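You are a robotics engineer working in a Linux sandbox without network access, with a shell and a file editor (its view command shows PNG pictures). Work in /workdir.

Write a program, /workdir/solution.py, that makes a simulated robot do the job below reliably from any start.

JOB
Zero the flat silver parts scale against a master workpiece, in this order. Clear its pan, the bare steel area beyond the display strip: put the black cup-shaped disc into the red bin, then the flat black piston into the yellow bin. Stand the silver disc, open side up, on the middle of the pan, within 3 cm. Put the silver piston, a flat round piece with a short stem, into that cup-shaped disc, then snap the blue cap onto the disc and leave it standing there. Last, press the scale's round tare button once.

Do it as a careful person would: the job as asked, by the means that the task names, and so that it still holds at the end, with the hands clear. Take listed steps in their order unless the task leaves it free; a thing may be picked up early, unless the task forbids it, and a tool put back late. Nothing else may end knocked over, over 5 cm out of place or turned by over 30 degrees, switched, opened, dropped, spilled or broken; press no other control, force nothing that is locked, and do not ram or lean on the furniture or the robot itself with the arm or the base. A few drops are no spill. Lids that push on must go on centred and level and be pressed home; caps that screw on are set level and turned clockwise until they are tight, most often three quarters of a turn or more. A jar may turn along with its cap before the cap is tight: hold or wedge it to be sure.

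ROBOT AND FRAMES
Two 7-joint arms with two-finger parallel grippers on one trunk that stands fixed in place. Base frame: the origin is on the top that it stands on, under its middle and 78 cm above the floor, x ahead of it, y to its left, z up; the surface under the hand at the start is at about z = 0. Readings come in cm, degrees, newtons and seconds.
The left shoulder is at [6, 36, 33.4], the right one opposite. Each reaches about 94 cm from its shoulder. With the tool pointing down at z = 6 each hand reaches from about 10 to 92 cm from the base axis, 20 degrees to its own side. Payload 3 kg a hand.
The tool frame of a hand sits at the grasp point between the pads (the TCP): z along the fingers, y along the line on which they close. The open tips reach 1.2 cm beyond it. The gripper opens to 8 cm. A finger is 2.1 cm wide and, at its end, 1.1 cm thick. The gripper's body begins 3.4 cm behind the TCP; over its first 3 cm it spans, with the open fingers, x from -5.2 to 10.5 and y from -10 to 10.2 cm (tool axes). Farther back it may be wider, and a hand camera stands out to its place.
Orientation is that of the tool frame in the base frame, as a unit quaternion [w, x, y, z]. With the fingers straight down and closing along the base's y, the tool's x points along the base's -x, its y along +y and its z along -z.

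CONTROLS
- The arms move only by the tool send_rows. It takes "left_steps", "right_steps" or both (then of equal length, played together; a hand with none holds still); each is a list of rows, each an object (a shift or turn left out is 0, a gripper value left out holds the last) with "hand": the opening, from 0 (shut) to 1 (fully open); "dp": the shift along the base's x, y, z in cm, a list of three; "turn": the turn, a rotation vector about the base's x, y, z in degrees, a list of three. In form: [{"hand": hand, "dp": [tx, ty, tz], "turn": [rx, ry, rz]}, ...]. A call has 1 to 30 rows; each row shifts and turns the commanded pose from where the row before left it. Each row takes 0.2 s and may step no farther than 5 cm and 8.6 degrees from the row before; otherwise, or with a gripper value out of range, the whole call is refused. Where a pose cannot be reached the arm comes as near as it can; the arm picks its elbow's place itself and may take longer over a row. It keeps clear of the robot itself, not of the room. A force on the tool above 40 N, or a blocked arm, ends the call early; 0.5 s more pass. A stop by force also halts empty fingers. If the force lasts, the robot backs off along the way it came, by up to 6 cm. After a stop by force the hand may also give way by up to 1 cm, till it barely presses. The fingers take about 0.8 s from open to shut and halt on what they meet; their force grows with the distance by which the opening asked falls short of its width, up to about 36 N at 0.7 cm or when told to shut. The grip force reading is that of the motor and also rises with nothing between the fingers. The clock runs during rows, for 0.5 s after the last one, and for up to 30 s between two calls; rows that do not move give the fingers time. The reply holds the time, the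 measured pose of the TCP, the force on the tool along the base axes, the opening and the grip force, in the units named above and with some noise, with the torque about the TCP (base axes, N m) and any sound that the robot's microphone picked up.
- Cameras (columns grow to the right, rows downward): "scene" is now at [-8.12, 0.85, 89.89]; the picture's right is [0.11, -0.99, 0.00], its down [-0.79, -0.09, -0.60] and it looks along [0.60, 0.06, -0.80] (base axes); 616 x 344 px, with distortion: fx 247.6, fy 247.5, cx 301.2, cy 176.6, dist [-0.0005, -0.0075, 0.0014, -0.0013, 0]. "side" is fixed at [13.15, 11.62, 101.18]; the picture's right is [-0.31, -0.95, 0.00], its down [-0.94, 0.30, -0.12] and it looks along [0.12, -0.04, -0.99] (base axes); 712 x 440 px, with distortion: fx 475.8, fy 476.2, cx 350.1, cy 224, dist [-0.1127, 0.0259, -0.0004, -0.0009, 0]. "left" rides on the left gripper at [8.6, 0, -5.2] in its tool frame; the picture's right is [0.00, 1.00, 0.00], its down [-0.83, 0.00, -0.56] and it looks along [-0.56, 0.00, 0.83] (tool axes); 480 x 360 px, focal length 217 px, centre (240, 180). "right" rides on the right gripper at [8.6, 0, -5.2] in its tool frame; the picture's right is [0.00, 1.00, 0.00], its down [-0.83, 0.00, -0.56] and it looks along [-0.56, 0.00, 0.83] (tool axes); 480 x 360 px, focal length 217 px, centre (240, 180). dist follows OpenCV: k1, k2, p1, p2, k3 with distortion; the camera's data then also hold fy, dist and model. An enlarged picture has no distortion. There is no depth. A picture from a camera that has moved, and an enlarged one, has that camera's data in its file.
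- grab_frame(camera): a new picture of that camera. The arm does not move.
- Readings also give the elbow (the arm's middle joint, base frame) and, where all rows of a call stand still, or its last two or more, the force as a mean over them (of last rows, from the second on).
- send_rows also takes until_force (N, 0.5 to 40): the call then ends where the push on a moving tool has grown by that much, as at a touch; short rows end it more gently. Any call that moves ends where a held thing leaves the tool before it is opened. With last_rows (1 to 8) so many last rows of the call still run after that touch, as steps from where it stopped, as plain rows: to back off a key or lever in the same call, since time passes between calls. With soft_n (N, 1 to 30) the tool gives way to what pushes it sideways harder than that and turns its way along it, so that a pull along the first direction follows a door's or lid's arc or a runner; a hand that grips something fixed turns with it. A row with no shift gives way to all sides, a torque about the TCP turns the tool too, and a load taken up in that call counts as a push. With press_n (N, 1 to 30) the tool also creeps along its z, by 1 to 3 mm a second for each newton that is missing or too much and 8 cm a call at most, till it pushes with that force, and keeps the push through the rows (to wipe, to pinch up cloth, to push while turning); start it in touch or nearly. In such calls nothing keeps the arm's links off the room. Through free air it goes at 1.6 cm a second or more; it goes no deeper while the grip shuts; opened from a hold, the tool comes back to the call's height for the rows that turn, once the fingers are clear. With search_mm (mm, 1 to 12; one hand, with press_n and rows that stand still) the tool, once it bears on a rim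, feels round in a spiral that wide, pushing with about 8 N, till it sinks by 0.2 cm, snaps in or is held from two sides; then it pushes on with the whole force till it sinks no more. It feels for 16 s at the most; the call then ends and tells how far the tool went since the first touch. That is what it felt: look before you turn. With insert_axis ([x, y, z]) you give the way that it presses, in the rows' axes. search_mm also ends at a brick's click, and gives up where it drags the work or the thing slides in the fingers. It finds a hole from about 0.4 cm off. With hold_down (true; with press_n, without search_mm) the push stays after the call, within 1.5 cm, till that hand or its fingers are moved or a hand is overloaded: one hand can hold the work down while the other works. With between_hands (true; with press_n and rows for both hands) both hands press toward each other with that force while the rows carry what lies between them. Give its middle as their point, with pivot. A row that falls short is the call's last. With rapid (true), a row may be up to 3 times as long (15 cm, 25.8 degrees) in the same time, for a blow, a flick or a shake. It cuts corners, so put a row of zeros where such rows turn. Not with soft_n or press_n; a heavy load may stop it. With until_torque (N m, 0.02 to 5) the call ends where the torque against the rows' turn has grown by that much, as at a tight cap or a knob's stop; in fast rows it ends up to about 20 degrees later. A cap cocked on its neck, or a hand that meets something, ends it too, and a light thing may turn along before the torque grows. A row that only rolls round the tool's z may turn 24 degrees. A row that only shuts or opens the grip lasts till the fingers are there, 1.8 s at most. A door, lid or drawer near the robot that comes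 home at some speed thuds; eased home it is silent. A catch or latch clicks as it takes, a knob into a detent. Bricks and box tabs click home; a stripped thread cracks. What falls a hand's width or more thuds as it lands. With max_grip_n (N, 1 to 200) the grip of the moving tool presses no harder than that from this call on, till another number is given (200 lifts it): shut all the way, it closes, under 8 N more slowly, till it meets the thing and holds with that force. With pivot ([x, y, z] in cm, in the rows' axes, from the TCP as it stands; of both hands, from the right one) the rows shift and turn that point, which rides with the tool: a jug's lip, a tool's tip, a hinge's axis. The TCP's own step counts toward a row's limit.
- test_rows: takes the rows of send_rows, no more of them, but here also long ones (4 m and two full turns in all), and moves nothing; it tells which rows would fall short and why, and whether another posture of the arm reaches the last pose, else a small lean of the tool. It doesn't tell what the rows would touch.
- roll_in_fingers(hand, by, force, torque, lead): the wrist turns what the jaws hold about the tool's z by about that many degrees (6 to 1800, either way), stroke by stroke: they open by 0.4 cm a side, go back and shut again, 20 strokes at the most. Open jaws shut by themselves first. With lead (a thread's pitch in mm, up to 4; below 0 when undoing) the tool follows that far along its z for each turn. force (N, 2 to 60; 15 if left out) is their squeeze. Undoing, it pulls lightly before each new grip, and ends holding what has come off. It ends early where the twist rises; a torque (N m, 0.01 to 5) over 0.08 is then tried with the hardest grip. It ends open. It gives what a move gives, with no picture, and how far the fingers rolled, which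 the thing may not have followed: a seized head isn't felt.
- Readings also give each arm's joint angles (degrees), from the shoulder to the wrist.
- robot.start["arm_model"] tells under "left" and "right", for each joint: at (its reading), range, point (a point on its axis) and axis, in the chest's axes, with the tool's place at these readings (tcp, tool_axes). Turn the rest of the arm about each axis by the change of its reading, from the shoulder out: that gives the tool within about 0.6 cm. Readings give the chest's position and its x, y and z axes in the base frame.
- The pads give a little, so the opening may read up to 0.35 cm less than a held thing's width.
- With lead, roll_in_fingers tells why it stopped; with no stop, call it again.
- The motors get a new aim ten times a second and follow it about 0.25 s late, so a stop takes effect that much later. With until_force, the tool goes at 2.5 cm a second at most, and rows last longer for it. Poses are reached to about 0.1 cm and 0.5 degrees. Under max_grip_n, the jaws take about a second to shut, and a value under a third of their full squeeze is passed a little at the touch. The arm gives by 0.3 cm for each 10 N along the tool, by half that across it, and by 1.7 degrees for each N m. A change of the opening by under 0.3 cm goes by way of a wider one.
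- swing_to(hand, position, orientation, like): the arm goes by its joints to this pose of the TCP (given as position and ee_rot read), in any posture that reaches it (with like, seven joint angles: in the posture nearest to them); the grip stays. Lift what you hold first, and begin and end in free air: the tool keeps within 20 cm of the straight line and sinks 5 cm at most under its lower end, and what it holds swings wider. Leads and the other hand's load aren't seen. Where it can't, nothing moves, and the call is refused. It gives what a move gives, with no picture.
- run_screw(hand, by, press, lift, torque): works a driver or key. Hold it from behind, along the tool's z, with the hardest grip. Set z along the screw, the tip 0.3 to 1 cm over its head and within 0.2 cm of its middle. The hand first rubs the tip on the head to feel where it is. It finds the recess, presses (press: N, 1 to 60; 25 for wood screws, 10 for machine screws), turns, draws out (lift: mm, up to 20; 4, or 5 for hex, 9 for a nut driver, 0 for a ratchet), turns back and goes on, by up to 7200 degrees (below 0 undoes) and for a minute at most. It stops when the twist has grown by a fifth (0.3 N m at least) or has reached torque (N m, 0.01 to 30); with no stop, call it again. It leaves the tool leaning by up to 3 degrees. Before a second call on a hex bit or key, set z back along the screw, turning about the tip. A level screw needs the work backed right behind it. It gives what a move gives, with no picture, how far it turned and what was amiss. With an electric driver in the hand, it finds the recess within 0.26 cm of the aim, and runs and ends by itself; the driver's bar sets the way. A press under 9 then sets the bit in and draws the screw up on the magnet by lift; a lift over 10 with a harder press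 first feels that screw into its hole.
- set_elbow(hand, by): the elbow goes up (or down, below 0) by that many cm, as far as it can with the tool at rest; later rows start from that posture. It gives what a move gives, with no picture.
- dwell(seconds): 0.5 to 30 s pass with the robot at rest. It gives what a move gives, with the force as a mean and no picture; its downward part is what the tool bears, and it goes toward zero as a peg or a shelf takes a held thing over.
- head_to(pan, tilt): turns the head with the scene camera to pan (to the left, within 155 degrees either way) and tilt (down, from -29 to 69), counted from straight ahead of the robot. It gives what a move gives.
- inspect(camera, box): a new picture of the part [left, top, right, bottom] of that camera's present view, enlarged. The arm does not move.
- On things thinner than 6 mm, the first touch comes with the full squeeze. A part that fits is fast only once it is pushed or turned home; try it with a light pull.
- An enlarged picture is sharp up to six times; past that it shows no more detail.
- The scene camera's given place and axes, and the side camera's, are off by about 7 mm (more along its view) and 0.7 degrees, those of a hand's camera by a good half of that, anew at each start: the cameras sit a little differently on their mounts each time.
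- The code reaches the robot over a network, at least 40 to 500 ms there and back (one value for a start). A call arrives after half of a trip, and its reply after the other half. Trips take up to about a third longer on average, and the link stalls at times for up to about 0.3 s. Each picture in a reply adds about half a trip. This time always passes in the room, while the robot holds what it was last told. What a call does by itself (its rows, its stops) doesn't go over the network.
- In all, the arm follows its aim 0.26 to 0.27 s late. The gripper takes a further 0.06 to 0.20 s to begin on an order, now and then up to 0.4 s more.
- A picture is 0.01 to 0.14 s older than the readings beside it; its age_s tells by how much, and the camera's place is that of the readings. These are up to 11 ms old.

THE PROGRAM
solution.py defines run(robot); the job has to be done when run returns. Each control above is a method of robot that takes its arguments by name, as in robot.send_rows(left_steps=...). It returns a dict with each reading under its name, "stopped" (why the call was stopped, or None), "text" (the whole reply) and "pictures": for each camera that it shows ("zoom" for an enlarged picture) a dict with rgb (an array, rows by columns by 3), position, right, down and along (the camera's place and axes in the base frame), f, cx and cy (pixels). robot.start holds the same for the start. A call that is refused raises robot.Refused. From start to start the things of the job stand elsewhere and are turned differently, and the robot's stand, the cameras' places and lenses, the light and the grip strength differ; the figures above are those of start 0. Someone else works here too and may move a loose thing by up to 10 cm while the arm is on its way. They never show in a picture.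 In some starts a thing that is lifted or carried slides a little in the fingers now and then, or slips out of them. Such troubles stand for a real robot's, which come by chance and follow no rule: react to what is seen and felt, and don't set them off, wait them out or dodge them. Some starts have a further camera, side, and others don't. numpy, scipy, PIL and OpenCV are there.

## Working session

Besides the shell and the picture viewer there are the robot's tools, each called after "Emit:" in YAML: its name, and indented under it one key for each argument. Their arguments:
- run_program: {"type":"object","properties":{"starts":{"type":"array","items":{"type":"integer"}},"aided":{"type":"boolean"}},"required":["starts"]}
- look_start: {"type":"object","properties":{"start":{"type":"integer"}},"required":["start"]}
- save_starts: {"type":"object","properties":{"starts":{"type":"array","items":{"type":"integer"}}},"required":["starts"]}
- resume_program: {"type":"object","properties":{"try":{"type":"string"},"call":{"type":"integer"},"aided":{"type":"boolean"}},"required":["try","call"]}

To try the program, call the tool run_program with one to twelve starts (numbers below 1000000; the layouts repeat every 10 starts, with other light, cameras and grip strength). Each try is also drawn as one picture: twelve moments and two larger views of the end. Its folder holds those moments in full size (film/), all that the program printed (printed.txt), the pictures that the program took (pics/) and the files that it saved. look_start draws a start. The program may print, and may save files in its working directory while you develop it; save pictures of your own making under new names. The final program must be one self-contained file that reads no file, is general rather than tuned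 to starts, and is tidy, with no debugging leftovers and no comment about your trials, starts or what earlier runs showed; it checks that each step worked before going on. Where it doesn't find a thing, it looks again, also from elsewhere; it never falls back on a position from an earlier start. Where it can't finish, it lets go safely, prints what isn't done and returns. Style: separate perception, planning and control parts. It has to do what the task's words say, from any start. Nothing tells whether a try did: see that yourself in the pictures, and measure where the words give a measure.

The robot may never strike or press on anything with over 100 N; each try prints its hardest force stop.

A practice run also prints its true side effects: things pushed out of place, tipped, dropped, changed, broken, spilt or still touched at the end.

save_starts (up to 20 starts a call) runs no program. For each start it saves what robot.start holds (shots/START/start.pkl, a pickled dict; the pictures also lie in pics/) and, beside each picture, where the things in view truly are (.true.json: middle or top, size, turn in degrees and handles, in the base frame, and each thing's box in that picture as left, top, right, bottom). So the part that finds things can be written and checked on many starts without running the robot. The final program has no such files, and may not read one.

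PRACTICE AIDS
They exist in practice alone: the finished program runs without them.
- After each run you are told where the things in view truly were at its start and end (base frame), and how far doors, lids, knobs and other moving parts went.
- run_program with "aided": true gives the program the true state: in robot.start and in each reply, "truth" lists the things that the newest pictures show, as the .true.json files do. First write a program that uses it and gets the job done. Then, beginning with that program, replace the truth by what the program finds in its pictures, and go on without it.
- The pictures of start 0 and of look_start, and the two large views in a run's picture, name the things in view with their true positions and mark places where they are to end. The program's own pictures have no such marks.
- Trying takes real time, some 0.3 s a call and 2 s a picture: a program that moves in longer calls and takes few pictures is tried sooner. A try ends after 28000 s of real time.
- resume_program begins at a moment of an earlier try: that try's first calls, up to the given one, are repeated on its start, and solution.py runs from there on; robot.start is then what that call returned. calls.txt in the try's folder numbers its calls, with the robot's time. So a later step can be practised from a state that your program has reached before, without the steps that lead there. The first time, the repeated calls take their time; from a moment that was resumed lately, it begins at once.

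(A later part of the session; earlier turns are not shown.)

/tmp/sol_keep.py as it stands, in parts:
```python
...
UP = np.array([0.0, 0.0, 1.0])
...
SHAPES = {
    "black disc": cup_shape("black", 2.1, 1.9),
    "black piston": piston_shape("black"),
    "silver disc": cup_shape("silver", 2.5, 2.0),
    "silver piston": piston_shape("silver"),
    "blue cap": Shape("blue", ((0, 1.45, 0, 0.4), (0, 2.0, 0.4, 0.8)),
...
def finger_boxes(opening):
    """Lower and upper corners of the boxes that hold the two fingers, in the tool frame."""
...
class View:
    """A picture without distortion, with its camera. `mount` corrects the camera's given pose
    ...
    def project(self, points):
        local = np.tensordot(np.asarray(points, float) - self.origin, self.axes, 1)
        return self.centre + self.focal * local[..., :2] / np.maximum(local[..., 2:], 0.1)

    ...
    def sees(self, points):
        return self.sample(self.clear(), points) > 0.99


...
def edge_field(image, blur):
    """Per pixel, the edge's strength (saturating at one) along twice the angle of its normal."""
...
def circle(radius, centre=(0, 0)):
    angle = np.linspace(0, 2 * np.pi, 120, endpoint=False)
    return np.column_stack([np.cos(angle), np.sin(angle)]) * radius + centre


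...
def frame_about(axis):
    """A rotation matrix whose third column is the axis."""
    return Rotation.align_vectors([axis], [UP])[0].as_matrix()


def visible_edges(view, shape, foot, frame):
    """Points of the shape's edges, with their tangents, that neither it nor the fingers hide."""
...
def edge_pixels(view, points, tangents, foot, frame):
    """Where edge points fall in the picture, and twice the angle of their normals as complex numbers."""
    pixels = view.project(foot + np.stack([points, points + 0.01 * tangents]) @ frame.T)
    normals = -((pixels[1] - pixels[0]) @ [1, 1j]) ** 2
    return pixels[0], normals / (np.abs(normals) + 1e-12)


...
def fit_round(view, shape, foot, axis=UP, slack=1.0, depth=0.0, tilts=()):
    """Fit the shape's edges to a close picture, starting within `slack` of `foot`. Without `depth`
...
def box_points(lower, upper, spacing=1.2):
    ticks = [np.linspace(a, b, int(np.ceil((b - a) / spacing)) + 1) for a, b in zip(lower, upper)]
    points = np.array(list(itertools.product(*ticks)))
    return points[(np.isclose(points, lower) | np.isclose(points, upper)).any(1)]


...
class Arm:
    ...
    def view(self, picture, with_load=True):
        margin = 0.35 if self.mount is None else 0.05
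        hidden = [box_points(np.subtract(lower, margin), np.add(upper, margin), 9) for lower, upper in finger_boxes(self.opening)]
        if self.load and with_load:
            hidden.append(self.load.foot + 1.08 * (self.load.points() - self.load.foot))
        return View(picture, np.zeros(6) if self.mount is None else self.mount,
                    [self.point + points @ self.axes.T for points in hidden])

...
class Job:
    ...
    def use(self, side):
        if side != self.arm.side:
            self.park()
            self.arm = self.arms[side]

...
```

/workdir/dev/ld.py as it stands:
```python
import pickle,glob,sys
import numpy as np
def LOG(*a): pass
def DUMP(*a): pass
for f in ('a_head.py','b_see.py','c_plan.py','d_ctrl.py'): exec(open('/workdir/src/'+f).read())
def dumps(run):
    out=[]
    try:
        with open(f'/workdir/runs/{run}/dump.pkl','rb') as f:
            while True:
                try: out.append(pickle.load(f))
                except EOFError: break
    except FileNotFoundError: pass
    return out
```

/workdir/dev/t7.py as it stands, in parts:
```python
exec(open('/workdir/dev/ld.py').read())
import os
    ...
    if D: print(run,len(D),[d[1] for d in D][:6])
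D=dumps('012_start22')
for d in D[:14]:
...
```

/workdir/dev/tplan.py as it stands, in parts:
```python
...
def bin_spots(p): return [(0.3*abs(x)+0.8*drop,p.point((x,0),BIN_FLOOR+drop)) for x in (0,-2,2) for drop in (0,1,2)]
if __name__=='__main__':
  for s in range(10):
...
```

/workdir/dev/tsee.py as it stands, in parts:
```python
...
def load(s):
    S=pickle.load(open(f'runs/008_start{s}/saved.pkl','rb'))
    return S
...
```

```bash
cd /workdir && cut -c1-200 runs/012_start23/log.txt | tail -22; echo; cut -c1-200 runs/012_start26/log.txt | head -90; echo; cut -c1-200 runs/012_start29/log.txt | grep -v "^follow\|^scale"
```

```text
sight blue cap [29.3 -6.   0. ] -> [29.35 -6.07 -0.44] 0.73
sight black disc [24.95  2.4   1.8 ] -> [25.03  2.51  0.85] 0.76
sight black piston [23.45  9.7   1.8 ] -> [23.46  9.83  1.7 ] 0.78
sight silver disc [17.6 16.5  0. ] -> [17.49 16.93 -0.65] 0.66
sight silver piston [36.7  4.   0. ] -> [36.86  4.07 -0.74] 0.77
survey (31, 0, 28) (18.9,5.9,0) None {'red': (26.5,26.3,189), 'yellow': (39.9,-29.5,259)} {'blue cap': [29.3, -6.0, 0.0], 'black disc': [25.0, 2.4, 1.8], 'black piston': [23.5, 9.8, 1.8], 'silver disc
pallet (49.2,9.8,0) 0.54
survey (53, 4, 36) (18.9,5.9,0) (49.2,9.8,0) {'red': (26.5,26.3,189), 'yellow': (40.2,-29.3,77)} {'blue cap': [29.3, -6.0, 0.0], 'black disc': [25.0, 2.4, 1.8], 'black piston': [23.5, 9.8, 1.8], 'silv
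plan black disc right Pose(point=array([24.99670503,  2.44127433,  3.7       ]), yaw=(60.0), pitch=0)
sight black disc [16.2   4.94  1.8 ] -> [16.12  5.05  0.96] 0.74
survey ((24.996705033589922), (2.4412743325654636), 24) (19.0,5.8,-1) (49.2,9.8,0) {'red': (26.5,26.3,190), 'yellow': (39.8,-29.5,78)} {'blue cap': [29.3, -6.0, 0.0], 'black piston': [23.5, 9.8, 1.8],
SETBACK the black disc was not where it had been seen [25.    2.42 23.93] 51.4
plan black disc right Pose(point=array([16.17740486,  4.97715526,  3.7       ]), yaw=(60.0), pitch=0)
SETBACK there is no free way for the hand [16.15  5.02 20.88] 62.4
plan black disc right Pose(point=array([16.17740486,  4.97715526,  3.7       ]), yaw=(60.0), pitch=0)
SETBACK there is no free way for the hand [16.13  4.93 20.89] 68.1
plan black disc right Pose(point=array([16.17740486,  4.97715526,  3.7       ]), yaw=(60.0), pitch=0)
SETBACK there is no free way for the hand [16.23  5.   20.98] 73.4
plan black disc right Pose(point=array([16.17740486,  4.97715526,  3.7       ]), yaw=(60.0), pitch=0)
SETBACK there is no free way for the hand [16.13  4.96 20.88] 78.8
plan black disc right Pose(point=array([16.17740486,  4.97715526,  3.7       ]), yaw=(60.0), pitch=0)
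SETBACK there is no free way for the hand [16.23  4.96 20.88] 84.0

pallet (48.5,9.8,0) 0.29
sight blue cap [40.3 -6.1  0. ] -> [40.43 -6.16 -0.26] 0.72
sight black disc [26.85  0.9   1.8 ] -> [26.87  0.97  1.33] 0.76
sight black piston [35.05  5.7   1.8 ] -> [35.17  5.74  1.78] 0.7
sight silver disc [19.6 17.1  0. ] -> [19.54 17.46 -0.53] 0.67
sight silver piston [40.1  9.7  0. ] -> [40.63  9.97 -1.01] 0.72
survey (31, 0, 28) (29.9,5.7,0) None {'red': (37.7,28.6,339), 'yellow': (41.5,-18.5,108)} {'blue cap': [40.3, -6.1, 0.0], 'black disc': [26.8, 1.0, 1.8], 'black piston': [35.2, 5.7, 1.8], 'silver disc
pallet (49.5,9.5,0) 0.6
survey (53, 4, 36) (29.9,5.7,0) (49.5,9.5,0) {'red': (38.1,28.5,338), 'yellow': (41.6,-18.7,107)} {'blue cap': [40.3, -6.1, 0.0], 'black disc': [26.8, 1.0, 1.8], 'black piston': [35.2, 5.7, 1.8], 'sil
plan black disc right Pose(point=array([26.82317016,  0.95972289,  3.86409989]), yaw=(60.0), pitch=10)
calibrated right [ 0.08 -0.1  -0.34] [-0.22  0.18  0.38] [0.08 0.16 0.07 0.14 0.09 0.06 0.1 ]
follow red (37.6,29.2,339) 0.85 0.0
scale (29.9,6.1,-1) 0.62 (29.9,6.0,-1) 0.62
sight black disc [26.82  0.96  1.8 ] -> [26.79  1.28  1.76] 0.67
sight black disc [26.77  1.24  1.8 ] -> [26.78  1.29  1.77] 0.68
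gripped black disc 3.91 [0.11 0.   0.12]
follow red (38.1,29.2,337) 0.97 0.0
scale (4.7,-19.1,2) 0.0 (32.4,16.4,-22) 0.1
load black disc kept [ 0.024  0.161 -0.014] 0.51 free [-0.022  0.158  0.028] 20.0 0.59 
set down [ 0.03  0.11 -0.22]
follow red (38.1,29.2,337) 1.0 0.0
scale (30.0,5.5,-2) 0.0 (33.7,16.8,-22) 0.11
dark area black disc 13.240000000000002
sight black disc [36.11 29.43  0.3 ] -> [36.11 29.33  0.26] 0.77
plan black piston right Pose(point=array([35.16416709,  5.73732082,  3.77      ]), yaw=(20.0), pitch=0)
follow red (37.7,29.3,338) 0.86 0.0
scale (29.9,6.2,0) 0.34 (29.9,6.2,0) 0.34
sight black piston [35.16  5.74  1.8 ] -> [35.28  6.05  1.77] 0.64
sight black piston [35.27  6.05  1.8 ] -> [35.48  5.79  2.12] 0.08
SETBACK the black piston was no longer under the fingers [35.13  6.1  10.76] 161.9
plan black piston right Pose(point=array([35.26587213,  6.04714662,  3.77      ]), yaw=(20.0), pitch=0)
follow red (37.8,29.3,337) 0.87 0.0
scale (29.8,6.2,0) 0.32 (29.9,6.2,0) 0.33
sight black piston [35.27  6.05  1.8 ] -> [36.25  6.54  2.02] 0.09
sight black piston [26.77  8.55  1.8 ] -> [26.73  8.5   2.17] 0.77
survey ((35.26587212832911), (6.047146622704802), 24) (29.8,6.1,0) (49.5,9.5,0) {'red': (38.0,29.1,338), 'yellow': (41.4,-18.5,108)} {'blue cap': [40.3, -6.1, 0.0], 'silver disc': [19.6, 17.2, 0.0], '
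plan black piston right Pose(point=array([26.710042  ,  8.53457627,  3.77      ]), yaw=(70.0), pitch=0)
follow red (36.5,32.6,69) 0.85 0.0
scale (29.8,6.2,0) 0.66 (29.8,6.1,0) 0.64
sight black piston [26.71  8.53  1.8 ] -> [26.74  8.61  1.81] 0.58
sight black piston [26.74  8.62  1.8 ] -> [26.73  8.67  1.72] 0.57
gripped black piston 0.68 [-0.09  0.03  0.11]
follow red (40.1,30.6,77) 0.35 0.0
follow yellow (41.4,-18.3,107) 0.98 0.0
scale (30.0,5.7,0) 0.13 (29.9,2.9,-1) 0.11
load black piston kept [0.04  0.125 0.   ] 0.56 free [-0.079  0.124  0.146] 1.2 0.62 
set down [-0.06  0.2  -0.02]
follow red (37.3,29.3,339) 0.63 0.0
follow yellow (41.4,-18.4,107) 1.0 0.0
scale (30.0,6.1,0) 0.22 (29.9,6.1,0) 0.22
dark area black piston 5.780000000000001
sight black piston [ 41.21 -18.19   0.3 ] -> [ 41.2  -18.22   0.3 ] 0.7
plan silver disc right Pose(point=array([19.60426068, 17.18535026,  2.        ]), yaw=(90.0), pitch=0)
follow red (38.1,31.9,67) 0.8 0.0
scale (29.8,6.2,1) 0.18 (28.9,8.9,0) 0.16
sight silver disc [19.6  17.19  0.  ] -> [19.58 17.78 -0.02] 0.6
sight silver disc [19.57 17.76  0.  ] -> [ 1.958e+01  1.779e+01 -1.000e-02] 0.63
gripped silver disc 3.92 [-0.13  0.08 -0.02]
load silver disc kept [-0.056  0.121  0.   ] 0.47 free [-0.09   0.121  0.016] 0.2 0.48 
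follow red (38.2,29.4,157) 0.34 0.0
scale (29.8,6.1,-1) 0.54 (29.8,6.1,-1) 0.55
set down [ 0.07  0.02 -0.  ]
sight silver disc [31.69  6.14  1.8 ] -> [31.67  6.12  1.76] 0.71
follow red (36.7,32.5,68) 0.92 0.0
scale (29.8,6.2,0) 0.73 (29.8,6.2,0) 0.71
plan silver piston right Pose(point=array([40.14910624,  9.69094767,  2.2567523 ]), yaw=(-10.0), pitch=20)
scale (29.9,6.1,1) 0.18 (33.4,13.9,-12) 0.11
sight silver piston [40.15  9.69  0.  ] -> [40.39 10.04 -0.06] 0.3
sight silver piston [40.35  9.99  0.  ] -> [40.42 10.01 -0.25] 0.79
survey ((40.14910624359293), (9.690947670176985), 24) (29.8,6.2,1) (49.5,9.5,0) {'red': (38.1,29.1,337), 'yellow': (41.4,-18.5,107)} {'blue cap': [40.3, -6.1, 0.0], 'black disc': [36.1, 29.3, 0.3], 'b
plan silver piston right Pose(point=array([40.35831028, 10.00626002,  2.2567523 ]), yaw=(-10.0), pitch=20)
follow red (40.1,31.0,248) 0.11 0.0
scale (29.8,6.2,0) 0.17 (33.0,13.9,-13) 0.11
sight silver piston [40.36 10.01  0.  ] -> [40.41 10.06 -0.07] 0.32
sight silver piston [40.36 10.01  0.  ] -> [40.44 10.01 -0.25] 0.78
survey ((40.35831028391956), (10.006260019465977), 24) (29.9,6.2,0) (49.5,9.5,0) {'red': (38.1,29.2,337), 'yellow': (41.4,-18.5,107)} {'blue cap': [40.3, -6.1, 0.0], 'black disc': [36.1, 29.3, 0.3], '
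plan silver piston right Pose(point=array([40.38117471, 10.01455989,  2.2567523 ]), yaw=(-10.0), pitch=20)
scale (29.9,6.2,0) 0.17 (33.0,13.9,-13) 0.11
sight silver piston [40.38 10.01  0.  ] -> [40.39 10.06 -0.06] 0.32
sight silver piston [40.38  9.91  0.  ] -> [40.43  9.97 -0.22] 0.78
survey ((40.3811747132912), (10.014559891300873), 24) (29.8,6.1,0) (49.5,9.5,0) {'red': (38.1,29.1,337), 'yellow': (41.4,-18.5,107)} {'blue cap': [40.3, -6.1, 0.0], 'black disc': [36.1, 29.3, 0.3], 'b
plan silver piston right Pose(point=array([40.37684109,  9.9753966 ,  2.2567523 ]), yaw=(-10.0), pitch=20)
scale (29.8,6.1,1) 0.17 (33.3,13.8,-11) 0.11
sight silver piston [40.38  9.98  0.  ] -> [40.4  10.03 -0.08] 0.33
sight silver piston [40.38  9.98  0.  ] -> [40.43 10.02 -0.27] 0.78
survey ((40.37684109439624), (9.97539660132083), 24) (29.8,6.1,0) (49.5,9.5,0) {'red': (38.0,29.1,337), 'yellow': (41.4,-18.5,107)} {'blue cap': [40.3, -6.1, 0.0], 'black disc': [36.1, 29.3, 0.3], 'bl
plan silver piston right Pose(point=array([40.36229775, 10.01618255,  2.2567523 ]), yaw=(-10.0), pitch=20)
follow red (40.3,31.0,248) 0.12 0.0
scale (29.8,6.1,1) 0.17 (33.5,13.7,-11) 0.11
sight silver piston [40.36 10.02  0.  ] -> [40.39 10.06 -0.06] 0.33

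pallet (54.8,-0.8,0) 0.33
sight blue cap [ 36.6 -20.6   0. ] -> [ 36.36 -20.12   0.77] 0.72
sight black disc [ 30.3  -11.05   1.8 ] -> [ 30.21 -11.02   2.  ] 0.6
sight black piston [29.3  -3.35  1.8 ] -> [29.07 -3.25  2.91] 0.63
sight silver disc [28.7  9.5  0. ] -> [28.71  9.45  0.34] 0.72
sight silver piston [44.4 -0.1  0. ] -> [ 4.409e+01 -2.000e-02  4.900e-01] 0.57
survey (31, 0, 28) (25.8,-8.3,0) None {'red': (32.1,23.3,101)} {'blue cap': [36.6, -20.6, 0.0], 'black disc': [30.2, -11.1, 1.8], 'black piston': [29.3, -3.4, 1.8], 'silver disc': [28.8, 9.5, 0.0], 's
pallet (54.0,-0.8,0) 0.63
survey (53, 4, 36) (25.8,-8.3,0) (54.0,-0.8,0) {'red': (32.1,23.3,101)} {'blue cap': [36.6, -20.6, 0.0], 'black disc': [30.2, -11.1, 1.8], 'black piston': [29.3, -3.4, 1.8], 'silver disc': [28.8, 9.5,
survey (38, 20, 30) (25.8,-8.3,0) (54.0,-0.8,0) {'red': (31.9,23.2,101)} {'blue cap': [36.6, -20.6, 0.0], 'black disc': [30.2, -11.1, 1.8], 'black piston': [29.3, -3.4, 1.8], 'silver disc': [28.8, 9.5
survey (38, -18, 30) (25.8,-8.3,0) (54.0,-0.8,0) {'red': (31.9,23.2,101), 'yellow': (37.3,-39.5,180)} {'blue cap': [36.6, -20.6, 0.0], 'black disc': [30.2, -11.1, 1.8], 'black piston': [29.3, -3.4, 1.
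plan black disc right Pose(point=array([ 30.24948321, -11.08897921,   3.7       ]), yaw=(50.0), pitch=0)
calibrated right [0.22 0.3  0.63] [ 0.19  0.1  -0.17] [0.04 0.11 0.1  0.04 0.04 0.06 0.07]
sight black disc [ 30.25 -11.09   1.8 ] -> [ 30.6  -10.62   1.79] 0.67
sight black disc [ 30.59 -10.63   1.8 ] -> [ 30.61 -10.6    1.76] 0.66
gripped black disc 3.89 [0.01 0.01 0.12]
load black disc kept [-0.05   0.063  0.   ] 0.68 free [-0.037  0.063 -0.006] 0.3 0.68 
set down [-0.05  0.07  0.02]
dark area black disc 13.750000000000004
sight black disc [31.86 23.34  0.3 ] -> [31.84 23.29  0.29] 0.71
plan black piston right Pose(point=array([29.25201922, -3.35576392,  3.77      ]), yaw=(50.0), pitch=0)
sight black piston [29.25 -3.36  1.8 ] -> [29.4  -3.22  2.14] 0.59
sight black piston [29.56 -3.05  1.8 ] -> [29.61 -2.97  1.73] 0.59
gripped black piston 0.65 [ 0.07  0.01 -0.01]
load black piston kept [-0.002  0.091  0.   ] 0.51 free [-0.105  0.086  0.123] 0.9 0.57 
set down [0.03 0.04 0.01]
dark area black piston 6.580000000000001
sight black piston [ 39.24 -39.38   0.3 ] -> [ 39.16 -39.42   0.65] 0.62
plan silver disc right Pose(point=array([28.75922773,  9.54883764,  2.        ]), yaw=(70.0), pitch=0)
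sight silver disc [28.76  9.55  0.  ] -> [ 2.907e+01  9.680e+00 -1.000e-02] 0.57
sight silver disc [29.07  9.67  0.  ] -> [2.906e+01 9.700e+00 1.000e-02] 0.61
gripped silver disc 3.92 [-0.04 -0.01  0.1 ]
load silver disc kept [ 0.03   0.104 -0.   ] 0.51 free [0.029 0.103 0.001] 0.1 0.51 
set down [ 0.03  0.04 -0.01]
sight silver disc [28.18 -7.99  1.8 ] -> [28.2  -7.97  1.77] 0.7
plan silver piston right Pose(point=array([ 4.43786362e+01, -1.97579074e-02,  2.25675230e+00]), yaw=(-10.0), pitch=20)
sight silver piston [ 4.438e+01 -2.000e-02  0.000e+00] -> [44.54  0.27 -0.1 ] 0.59
sight silver piston [44.43  0.29  0.  ] -> [44.5  0.3 -0. ] 0.52
gripped silver piston 0.65 [ 0.03  0.13 -0.01]
load silver piston kept [-0.101 -0.1    0.038] 0.54 free [-0.169 -0.105  0.133] 1.1 0.58 
cup [-0.004  0.002 -0.   ] 0.66
stroke [ 0.056 -0.003 -0.109]
stroke [0.006 0.057 0.071]
stroke [ 0.016 -0.053  0.071]
stroke [ 0.036  0.027 -0.029]
stroke [-0.134  0.047 -0.029]
stroke [ 0.056  0.007 -0.069]
peck (0, 0) [ 0.096 -0.043 -0.519] [-0.3, 0.0, 0.3]
sight silver disc [28.19 -7.99  1.8 ] -> [28.25 -8.    1.81] 0.56
seated [-0.07 -0.03 -0.  ] 0.55
plan blue cap right Pose(point=array([ 36.64440379, -20.56864032,   1.63694717]), yaw=(60.0), pitch=-5)
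sight blue cap [ 36.64 -20.57   0.  ] -> [ 36.85 -19.95   0.04] 0.71
sight blue cap [ 36.86 -19.93   0.  ] -> [ 3.687e+01 -1.993e+01  2.000e-02] 0.75
gripped blue cap 3.84 [-0.05 -0.06  0.11]
load blue cap kept [-0.002  0.083 -0.   ] 0.67 free [-0.007  0.083  0.003] 0.0 0.67 
cup [-0.011  0.037  0.   ] 0.53
stroke [ 0.027  0.042 -0.04 ]
stroke [-0.023  0.002 -0.03 ]
peck (0, 0) [-0.063 -0.028 -0.31 ] [1.3, 0.0, 0.2]
on disc blue cap [-0.06 -0.06 -0.39] 0.5 0.69
pressed [0.17 0.02 0.01] [-0.4, 0.7, 3.5] ['heard: snap']
on disc blue cap [ 0.03  0.01 -0.37] 0.6 0.7
calibrated left [ 0.01 -0.03  0.22] [-0.02 -0.   -0.52] [0.12 0.06 0.07 0.14 0.05 0.16 0.14]
sight tare button [ 20.05 -13.05   1.8 ] -> [ 20.18 -13.25   1.55] 0.65
tare None ['heard: click'] [0.15 0.04 0.49]
```

```bash
cd /workdir && cat > dev/t8.py <<'EOF'
exec(open('/workdir/dev/ld.py').read())
def mkview(d):
    _,name,pic,mount,point,axes,opening,foot,axis=d
    hidden=[point+box_points(np.subtract(l,.05),np.add(u,.05),9)@axes.T for l,u in finger_boxes(opening)]
    return View(pic,mount,hidden)
def draw(view,shape,seen,S=3,col=(255,0,0),img=None):
    if img is None: img=cv2.resize(view.rgb,None,fx=S,fy=S,interpolation=cv2.INTER_CUBIC)
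    fr=frame_about(seen.axis)
    pts,_=visible_edges(view,shape,seen.foot,fr)
    for p in (view.project(seen.foot+pts@fr.T)+0.5)*S-0.5:
        cv2.circle(img,(int(round(p[0])),int(round(p[1]))),1,col,-1)
    return img
if __name__=='__main__':
    ims=[]
    for run,k in (('012_start22',3),('012_start29',3)):
        d=dumps(run)[k]; view=mkview(d); shape=SHAPES[d[1]]; foot,axis=d[7],d[8]
        kept=fit_round(view,shape,foot,axis,slack=.5)
        free=fit_round(view,shape,foot,axis,slack=1.0,depth=.8,tilts=[d[5][:,1]])
        c=(view.project(kept.foot+0.7*axis)*4).astype(int)
        def crop(i): return i[max(c[1]-480,0):c[1]+400,max(c[0]-450,0):c[0]+450]
        raw=cv2.resize(view.rgb,None,fx=4,fy=4,interpolation=cv2.INTER_CUBIC)
        row=[crop(raw),crop(draw(view,shape,free,4,(0,255,0),draw(view,shape,kept,4)))]
        ims.append(np.hstack([cv2.resize(r,(800,780)) for r in row]))
    cv2.imwrite('/tmp/a.png',np.vstack(ims)[...,::-1])
EOF
python dev/t8.py
```

```text
(no output)
```

View /tmp/a.png

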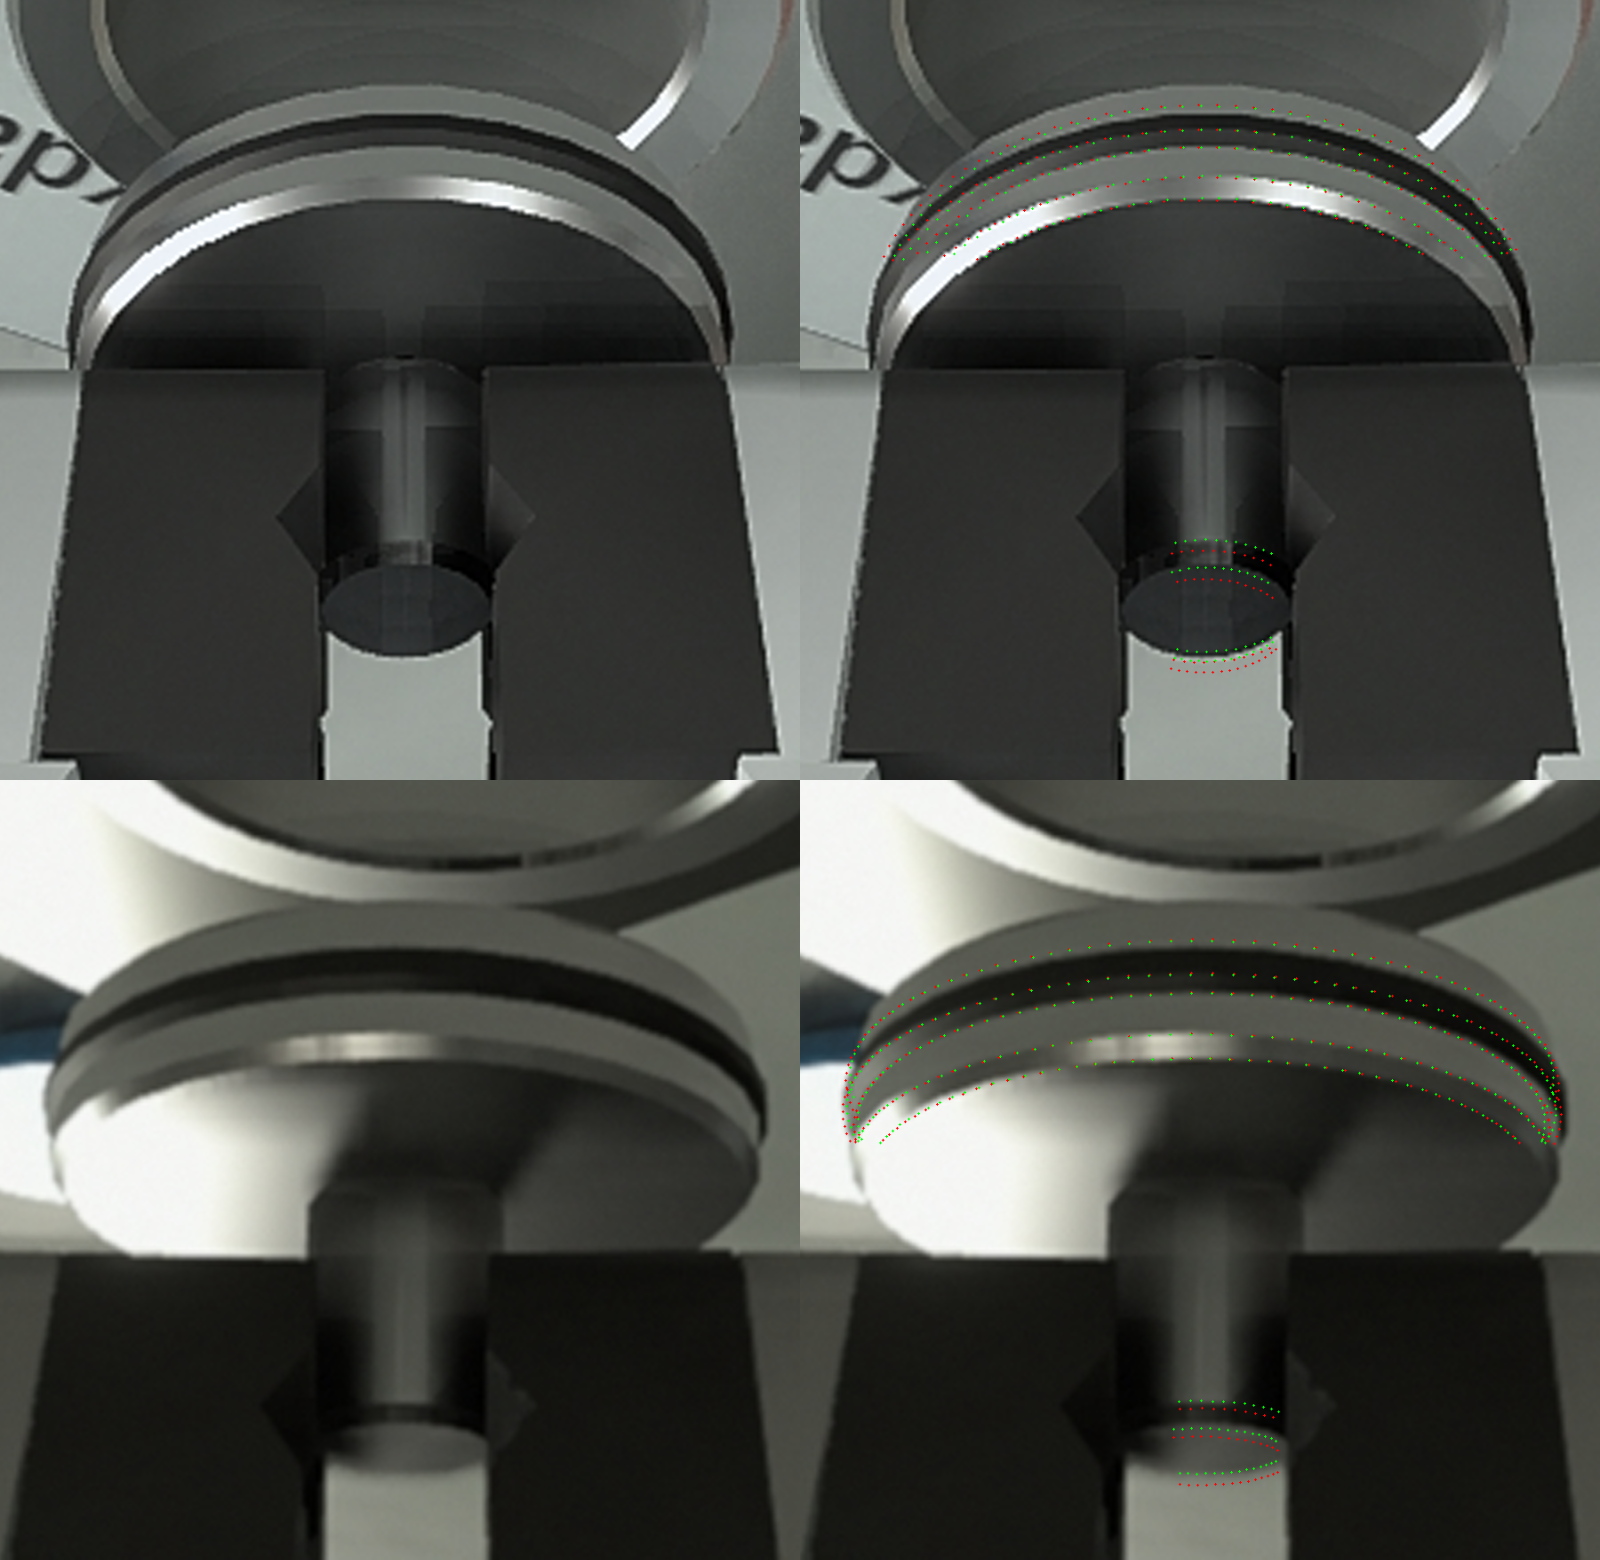

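```bash
cd /workdir && python - <<'EOF'
import json,glob
for f in ['shots/0/pics/000_side.true.json']:
    for t in json.load(open(f)):
        if isinstance(t,dict) and any(k in str(t) for k in ('piston','disc','cap')): print({k:v for k,v in t.items() if k!='box'})
EOF
cat > dev/t9.py <<'EOF'
__name__='x'
exec(open('/workdir/dev/t8.py').read())
# first in-hand pictures of pistons
S=[]
for run in ('012_start22','012_start26','012_start29'):
    D=dumps(run); last=None
    for k,d in enumerate(D):
        if 'piston' in d[1]:
            loc=(d[7]-d[4])@d[5]
            if abs(loc[1])<1e-6: S.append((run,k,d))
print([(r,k,d[1]) for r,k,d in S])
rs=np.arange(1.25,1.55,0.005); zs=np.arange(-0.1,0.75,0.005)
rs2=np.arange(0.25,0.5,0.005); zs2=np.arange(1.3,1.8,0.005)
def rzmap(view,foot,axis,rs,zs,front=True):
    fr=frame_about(axis); field=edge_field(view.rgb,0.8)
    unit=np.column_stack([circle(1.0),np.zeros(120)])
    cam=(view.origin-foot)@fr; 
    if front: unit=unit[unit[:,:2]@cam[:2]/np.linalg.norm(cam[:2])>0.1]
    M=np.zeros((len(zs),len(rs)))
    for i,z in enumerate(zs):
        for j,r in enumerate(rs):
            pts=unit*r+z*UP; px,n=edge_pixels(view,pts,np.cross(UP,pts),foot,fr)
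            ok=view.sees(foot+pts@fr.T)
            e=cv2.remap(field,px[None].astype(np.float32),None,cv2.INTER_LINEAR)[0]
            M[i,j]=np.mean((e[:,0]*n.real+e[:,1]*n.imag)[ok]) if ok.sum()>5 else 0
    return M
import matplotlib; matplotlib.use('Agg'); import matplotlib.pyplot as plt
fig,ax=plt.subplots(2,len(S),figsize=(2.4*len(S),11))
for c,(run,k,d) in enumerate(S):
    view=mkview(d); shape=SHAPES[d[1]]; foot,axis=d[7],d[8]
    kept=fit_round(view,shape,foot,axis,slack=.5)
    dy=((kept.foot-foot)@d[5]); print(run,k,d[1],dy.round(3),round(kept.score,2))
    f=kept.foot
    ax[0,c].imshow(rzmap(view,f,axis,rs,zs),origin='lower',extent=(rs[0],rs[-1],zs[0],zs[-1]),vmin=0,vmax=.9)
    ax[1,c].imshow(rzmap(view,f,axis,rs2,zs2,False),origin='lower',extent=(rs2[0],rs2[-1],zs2[0],zs2[-1]),vmin=0,vmax=.9)
    for r,z in shape.edges: ax[int(r<1),c].plot(r,z,'r+')
plt.tight_layout(); plt.savefig('/tmp/a.png',dpi=80)
EOF
python -c "import matplotlib" && time python dev/t9.py
```

```text
Traceback (most recent call last):
  File "<string>", line 1, in <module>
    import matplotlib
ModuleNotFoundError: No module named 'matplotlib'
```

```bash
cd /workdir && ls shots/0/pics; python - <<'EOF'
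import json,glob
for f in glob.glob('/workdir/shots/0/pics/*side*.true.json'):
    print(str(json.load(open(f)))[:2500])
EOF
python - <<'EOF'
s=open('/workdir/dev/t9.py').read()
a=s.index('import matplotlib')
s=s[:a]+'''
cols=[]
def show(M,rs,zs,marks,S=3):
    im=cv2.applyColorMap((np.clip(M/.9,0,1)*255).astype(np.uint8),cv2.COLORMAP_VIRIDIS); im=cv2.resize(im,None,fx=S,fy=S,interpolation=cv2.INTER_NEAREST)
    for r,z in marks: cv2.drawMarker(im,(int((r-rs[0])/.005*S),int((z-zs[0])/.005*S)),(0,0,255),cv2.MARKER_CROSS,8)
    im=im[::-1].copy()
    return cv2.copyMakeBorder(im,2,2,2,190-im.shape[1],0)
for c,(run,k,d) in enumerate(S):
    view=mkview(d); shape=SHAPES[d[1]]; foot,axis=d[7],d[8]
    kept=fit_round(view,shape,foot,axis,slack=.5)
    dy=((kept.foot-foot)@d[5]); print(run,k,d[1],dy.round(3),round(kept.score,2))
    f=kept.foot
    cols.append(np.vstack([show(rzmap(view,f,axis,rs2,zs2,False),rs2,zs2,shape.edges),show(rzmap(view,f,axis,rs,zs),rs,zs,shape.edges)]))
cv2.imwrite('/tmp/a.png',np.hstack(cols))
'''
open('/workdir/dev/t9.py','w').write(s)
EOF
time python dev/t9.py
```

```text
000_left.json
000_left.png
000_left.true.json
000_right.json
000_right.png
000_right.true.json
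000_scene.json
000_scene.png
000_scene.true.json
000_side.json
000_side.png
000_side.true.json
{'time_s': 0.0, 'things': [{'name': 'disc', 'centre': [30.8, 6.7, 2.9], 'size': [4.0, 4.0, 2.1], 'yaw': -151.0, 'tilt': 0, 'foot_top_z': [1.8, 3.9], 'box': [336, 185, 355, 204]}, {'name': 'rejects bin', 'centre': [39.5, 31.0, 2.5], 'size': [15.0, 10.0, 5.0], 'yaw': -84.0, 'tilt': 0, 'foot_top_z': [0.0, 5.0], 'box': [179, 156, 267, 228]}, {'name': 'piston', 'centre': [36.3, 13.3, 2.6], 'size': [2.9, 2.9, 1.6], 'yaw': -117.0, 'tilt': 0, 'foot_top_z': [1.8, 3.4], 'box': [301, 173, 314, 187]}, {'name': 'pistons bin', 'centre': [49.5, -13.6, 2.5], 'size': [15.0, 10.0, 5.0], 'yaw': 88.0, 'tilt': 0, 'foot_top_z': [0.0, 5.0], 'box': [368, 52, 450, 121]}, {'name': 'disc', 'centre': [25.3, 22.3, 1.3], 'size': [4.0, 4.0, 2.5], 'yaw': 169.0, 'tilt': 0, 'foot_top_z': [0.0, 2.5], 'box': [272, 233, 293, 253]}, {'name': 'parts scale pan', 'top': [33.3, 10.2, 1.8], 'size': [13.6, 9.0], 'yaw': -90.0}, {'name': 'piston', 'centre': [48.0, 10.4, 0.8], 'size': [2.9, 2.9, 1.6], 'yaw': -123.0, 'tilt': 0, 'foot_top_z': [0.0, 1.6], 'box': [298, 121, 313, 135]}, {'name': 'parts scale tare button', 'centre': [25.3, 5.0, 1.9], 'handles': [[25.3, 5.0, 2.1]], 'moves': 'slides', 'axis': [0.0, 0.0, -1.0], 'now': -0.0, 'shut_open': [0.0, 0.2], 'box': [357, 213, 365, 222]}, {'name': 'pallet plate', 'centre': [59.5, 9.8, 13.0], 'size': [11.5, 18.5, 4.4], 'yaw': 0.0, 'tilt': 0, 'foot_top_z': [10.8, 15.2], 'box': [231, 10, 339, 92]}, {'name': 'disc', 'centre': [56.4, 16.1, 16.1], 'size': [4.0, 4.0, 2.5], 'yaw': 0.0, 'tilt': 0, 'foot_top_z': [14.9, 17.4], 'box': [245, 57, 268, 83]}, {'name': 'emergency stop', 'centre': [49.0, 44.9, 8.1], 'handles': [[49.0, 44.9, 8.6]], 'moves': 'slides', 'axis': [0.0, 0.0, -1.0], 'now':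 0.0, 'shut_open': [0.0, 0.8], 'box': [129, 153, 148, 171]}, {'name': 'conveyor start button', 'centre': [43.2, 48.8, 6.0], 'handles': [[43.2, 48.8, 6.3]], 'moves': 'slides', 'axis': [0.0, 0.0, -1.0], 'now': -0.0, 'shut_open': [0.0, 0.4], 'box': [128, 192, 139, 203]}, {'name': 'conveyor stop button', 'centre': [43.2, 44.9, 6.0], 'handles': [[43.2, 44.9, 6.3]], 'moves': 'slides', 'axis': [0.0, 0.0, -1.0], 'now': -0.0, 'shut_open': [0.0, 0.4], 'box': [145, 186, 156, 197]}, {'name': 'belt speed dial', 'centre': [44.1, 53.5, 6.4], 'handles': [[44.1, 53.5, 6.9]], 'moves': 'turns', 'axis': [0.0, 0.0, -1.0], 'pivot': [44.1, 53.5, 5.5], 'now': 0.0, 'shut_open': [-45.0, 45.0], 'box': [104, 193, 118, 207]}, {'name': 'main switch', 'centre': [49.6, 60.3, 6.4], 'handles': [[49.6, 60.3, 6.9]]
[('012_start22', 1, 'black piston'), ('012_start22', 3, 'silver piston'), ('012_start22', 18, 'silver piston'), ('012_start22', 33, 'silver piston'), ('012_start22', 48, 'silver piston'), ('012_start22', 63, 'silver piston'), ('012_start22', 78, 'silver piston'), ('012_start26', 1, 'black piston'), ('012_start29', 1, 'black piston'), ('012_start29', 3, 'silver piston')]
012_start22 1 black piston [ 0.064 -0.08   0.   ] 0.51
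012_start22 3 silver piston [-0.068 -0.09   0.   ] 0.53
012_start22 18 silver piston [ 0.016 -0.04  -0.   ] 0.53
012_start22 33 silver piston [-0.074 -0.09  -0.   ] 0.52
012_start22 48 silver piston [-0.037 -0.107  0.   ] 0.54
012_start22 63 silver piston [-0.032 -0.042  0.   ] 0.51
012_start22 78 silver piston [-0.018 -0.083  0.   ] 0.49
012_start26 1 black piston [0.04  0.125 0.   ] 0.56
012_start29 1 black piston [-0.002  0.091  0.   ] 0.51
012_start29 3 silver piston [-0.101 -0.1    0.038] 0.54
real	0m50.720s
user	0m50.639s
sys	0m0.217s
```

View /tmp/a.png

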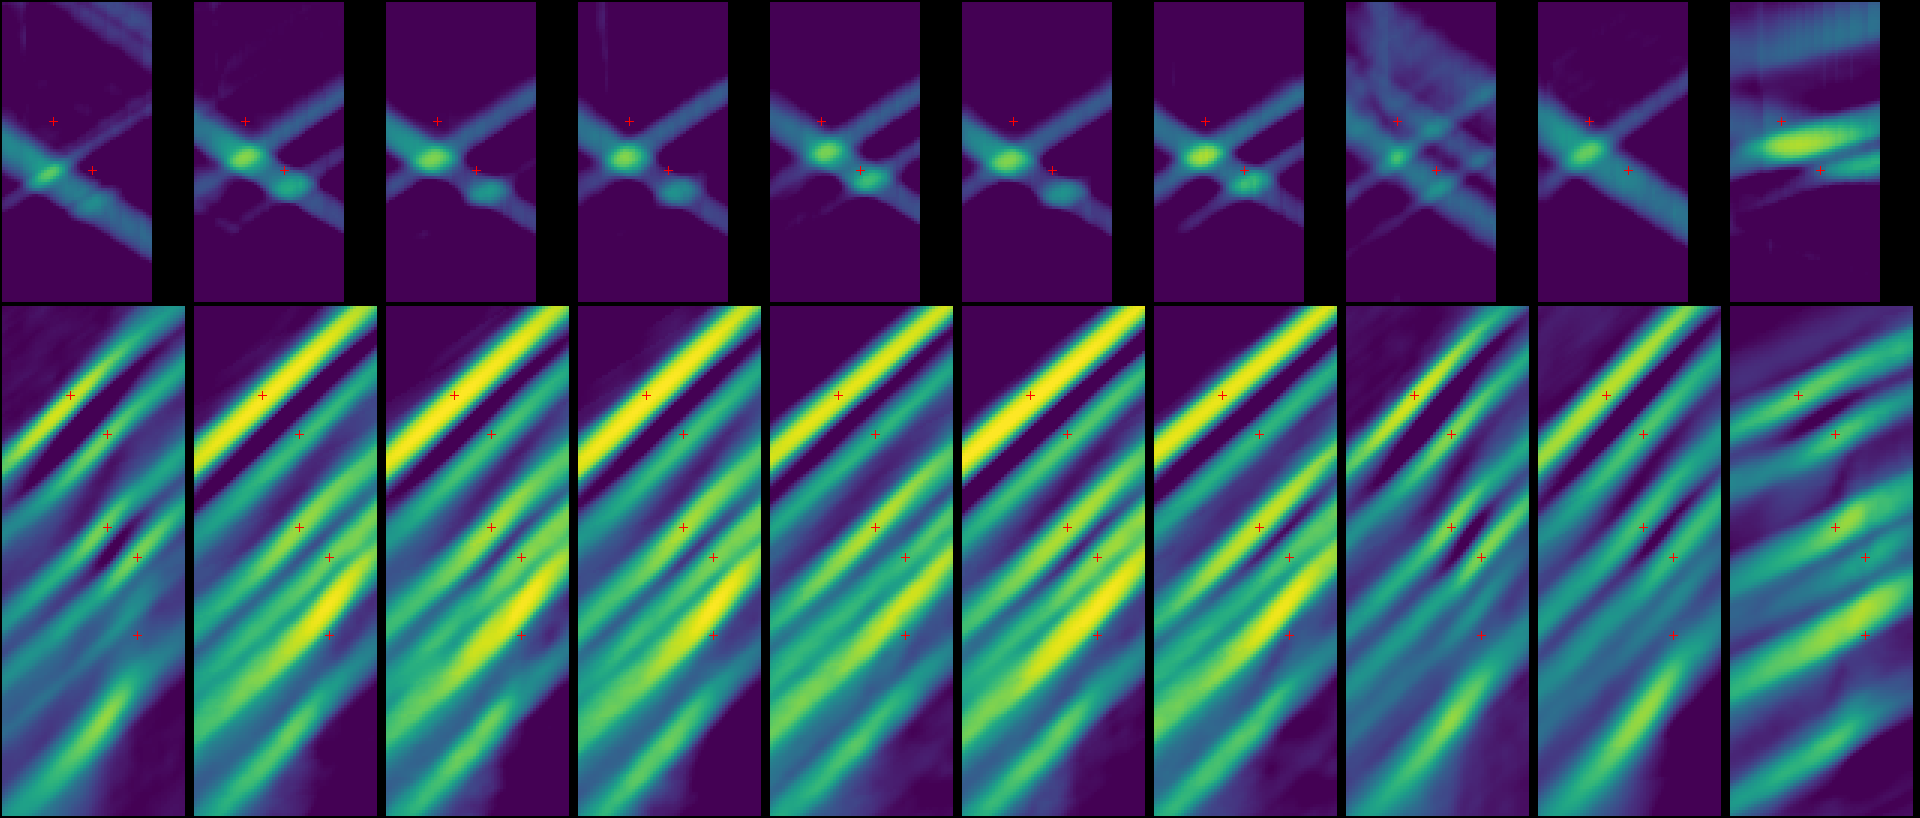

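```bash
cd /workdir && cat > dev/t10.py <<'EOF'
__name__='x'
exec(open('/workdir/dev/t8.py').read())
S=[]
for run in ('012_start22','012_start26','012_start29'):
    D=dumps(run)
    for k,d in enumerate(D):
        if 'piston' in d[1]:
            loc=(d[7]-d[4])@d[5]
            if abs(loc[1])<1e-6: S.append((run,k,d))
base=SHAPES['silver piston']
sol=((0, 1.43, 0, 0.6), (0, 1.48, 0.26, 0.34), (0, 0.4, 0, 1.55))
for edges in (((1.365,0.6),(1.425,0.535),(1.425,0.385),(1.47,0.26),(1.42,0.068),(0.335,1.55),(0.4,1.49)),
              ((1.365,0.6),(1.425,0.535),(1.425,0.385),(1.475,0.34),(1.47,0.26),(1.42,0.068),(0.335,1.55),(0.4,1.49)),):
  shape=replace(base,edges=edges,solids=sol); print()
  for run,k,d in S:
    view=mkview(d); foot,axis=d[7],d[8]
    kept=fit_round(view,shape,foot,axis,slack=.5)
    deep=fit_round(view,shape,foot,axis,slack=1.0,depth=.8)
    free=fit_round(view,shape,foot,axis,slack=1.0,depth=.8,tilts=[d[5][:,1]])
    print(run,k,d[1][:6],*[f"{((s.foot-foot)@d[5]).round(2)} {s.score:.2f} |" for s in (kept,deep,free)], round(float(np.degrees(np.arcsin(np.cross(axis,free.axis)@d[5][:,1]))),1))
EOF
time python dev/t10.py
```

```text
012_start22 1 black  [ 0.07 -0.09  0.  ] 0.61 | [-0.03 -0.09  0.09] 0.67 | [-0.02 -0.09  0.09] 0.67 | 0.3
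012_start22 3 silver [-0.05 -0.09  0.  ] 0.74 | [-0.05 -0.09 -0.  ] 0.74 | [-0.06 -0.09  0.  ] 0.74 | -0.3
012_start22 18 silver [ 0.03 -0.04 -0.  ] 0.75 | [ 0.02 -0.04  0.01] 0.75 | [ 0.01 -0.04  0.01] 0.75 | -0.3
012_start22 33 silver [-0.06 -0.09 -0.  ] 0.74 | [-0.06 -0.09 -0.  ] 0.74 | [-0.06 -0.09 -0.  ] 0.74 | -0.3
012_start22 48 silver [-0.03 -0.09  0.  ] 0.74 | [ 0.02 -0.09 -0.04] 0.76 | [ 0.04 -0.09 -0.04] 0.75 | 0.4
012_start22 63 silver [-0.01 -0.04  0.  ] 0.74 | [-0.03 -0.05  0.02] 0.74 | [-0.03 -0.05  0.01] 0.74 | -0.0
012_start22 78 silver [-0.01 -0.1   0.  ] 0.74 | [-0.01 -0.1  -0.  ] 0.74 | [-0.02 -0.1   0.  ] 0.74 | -0.2
012_start26 1 black  [0.05 0.13 0.  ] 0.67 | [0.03 0.13 0.02] 0.68 | [0.04 0.13 0.02] 0.68 | 0.5
012_start29 1 black  [-0.    0.09  0.  ] 0.64 | [ 0.    0.09 -0.01] 0.64 | [ 0.01  0.09 -0.  ] 0.65 | 0.4
012_start29 3 silver [-0.07 -0.09  0.03] 0.59 | [ 0.04 -0.09 -0.08] 0.64 | [ 0.02 -0.09 -0.08] 0.65 | -0.5

012_start22 1 black  [ 0.07 -0.09  0.  ] 0.63 | [-0.03 -0.09  0.09] 0.68 | [-0.02 -0.09  0.09] 0.68 | 0.3
012_start22 3 silver [-0.06 -0.09  0.  ] 0.73 | [-0.04 -0.08 -0.01] 0.74 | [-0.05 -0.08 -0.01] 0.74 | -0.1
012_start22 18 silver [ 0.03 -0.04 -0.  ] 0.75 | [ 0.02 -0.04  0.01] 0.75 | [ 0.02 -0.04  0.01] 0.75 | -0.2
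012_start22 33 silver [-0.06 -0.09 -0.  ] 0.73 | [-0.05 -0.09 -0.01] 0.74 | [-0.05 -0.09 -0.  ] 0.74 | 0.0
012_start22 48 silver [-0.03 -0.09  0.  ] 0.73 | [ 0.02 -0.09 -0.03] 0.74 | [ 0.03 -0.09 -0.04] 0.74 | 0.4
012_start22 63 silver [-0.01 -0.04  0.  ] 0.74 | [-0.03 -0.05  0.01] 0.75 | [-0.03 -0.05  0.01] 0.75 | -0.1
012_start22 78 silver [-0.01 -0.1   0.  ] 0.72 | [-0.02 -0.1   0.01] 0.72 | [-0.03 -0.1   0.  ] 0.72 | -0.3
012_start26 1 black  [0.05 0.13 0.  ] 0.68 | [0.03 0.13 0.02] 0.69 | [0.04 0.13 0.02] 0.69 | 0.5
012_start29 1 black  [-0.    0.09  0.  ] 0.64 | [ 0.01  0.09 -0.01] 0.64 | [ 0.02  0.09 -0.01] 0.65 | 0.5
012_start29 3 silver [-0.07 -0.09  0.03] 0.57 | [ 0.04 -0.09 -0.08] 0.63 | [ 0.02 -0.09 -0.08] 0.64 | -0.4
real	0m24.679s
user	0m24.574s
sys	0m0.196s
```

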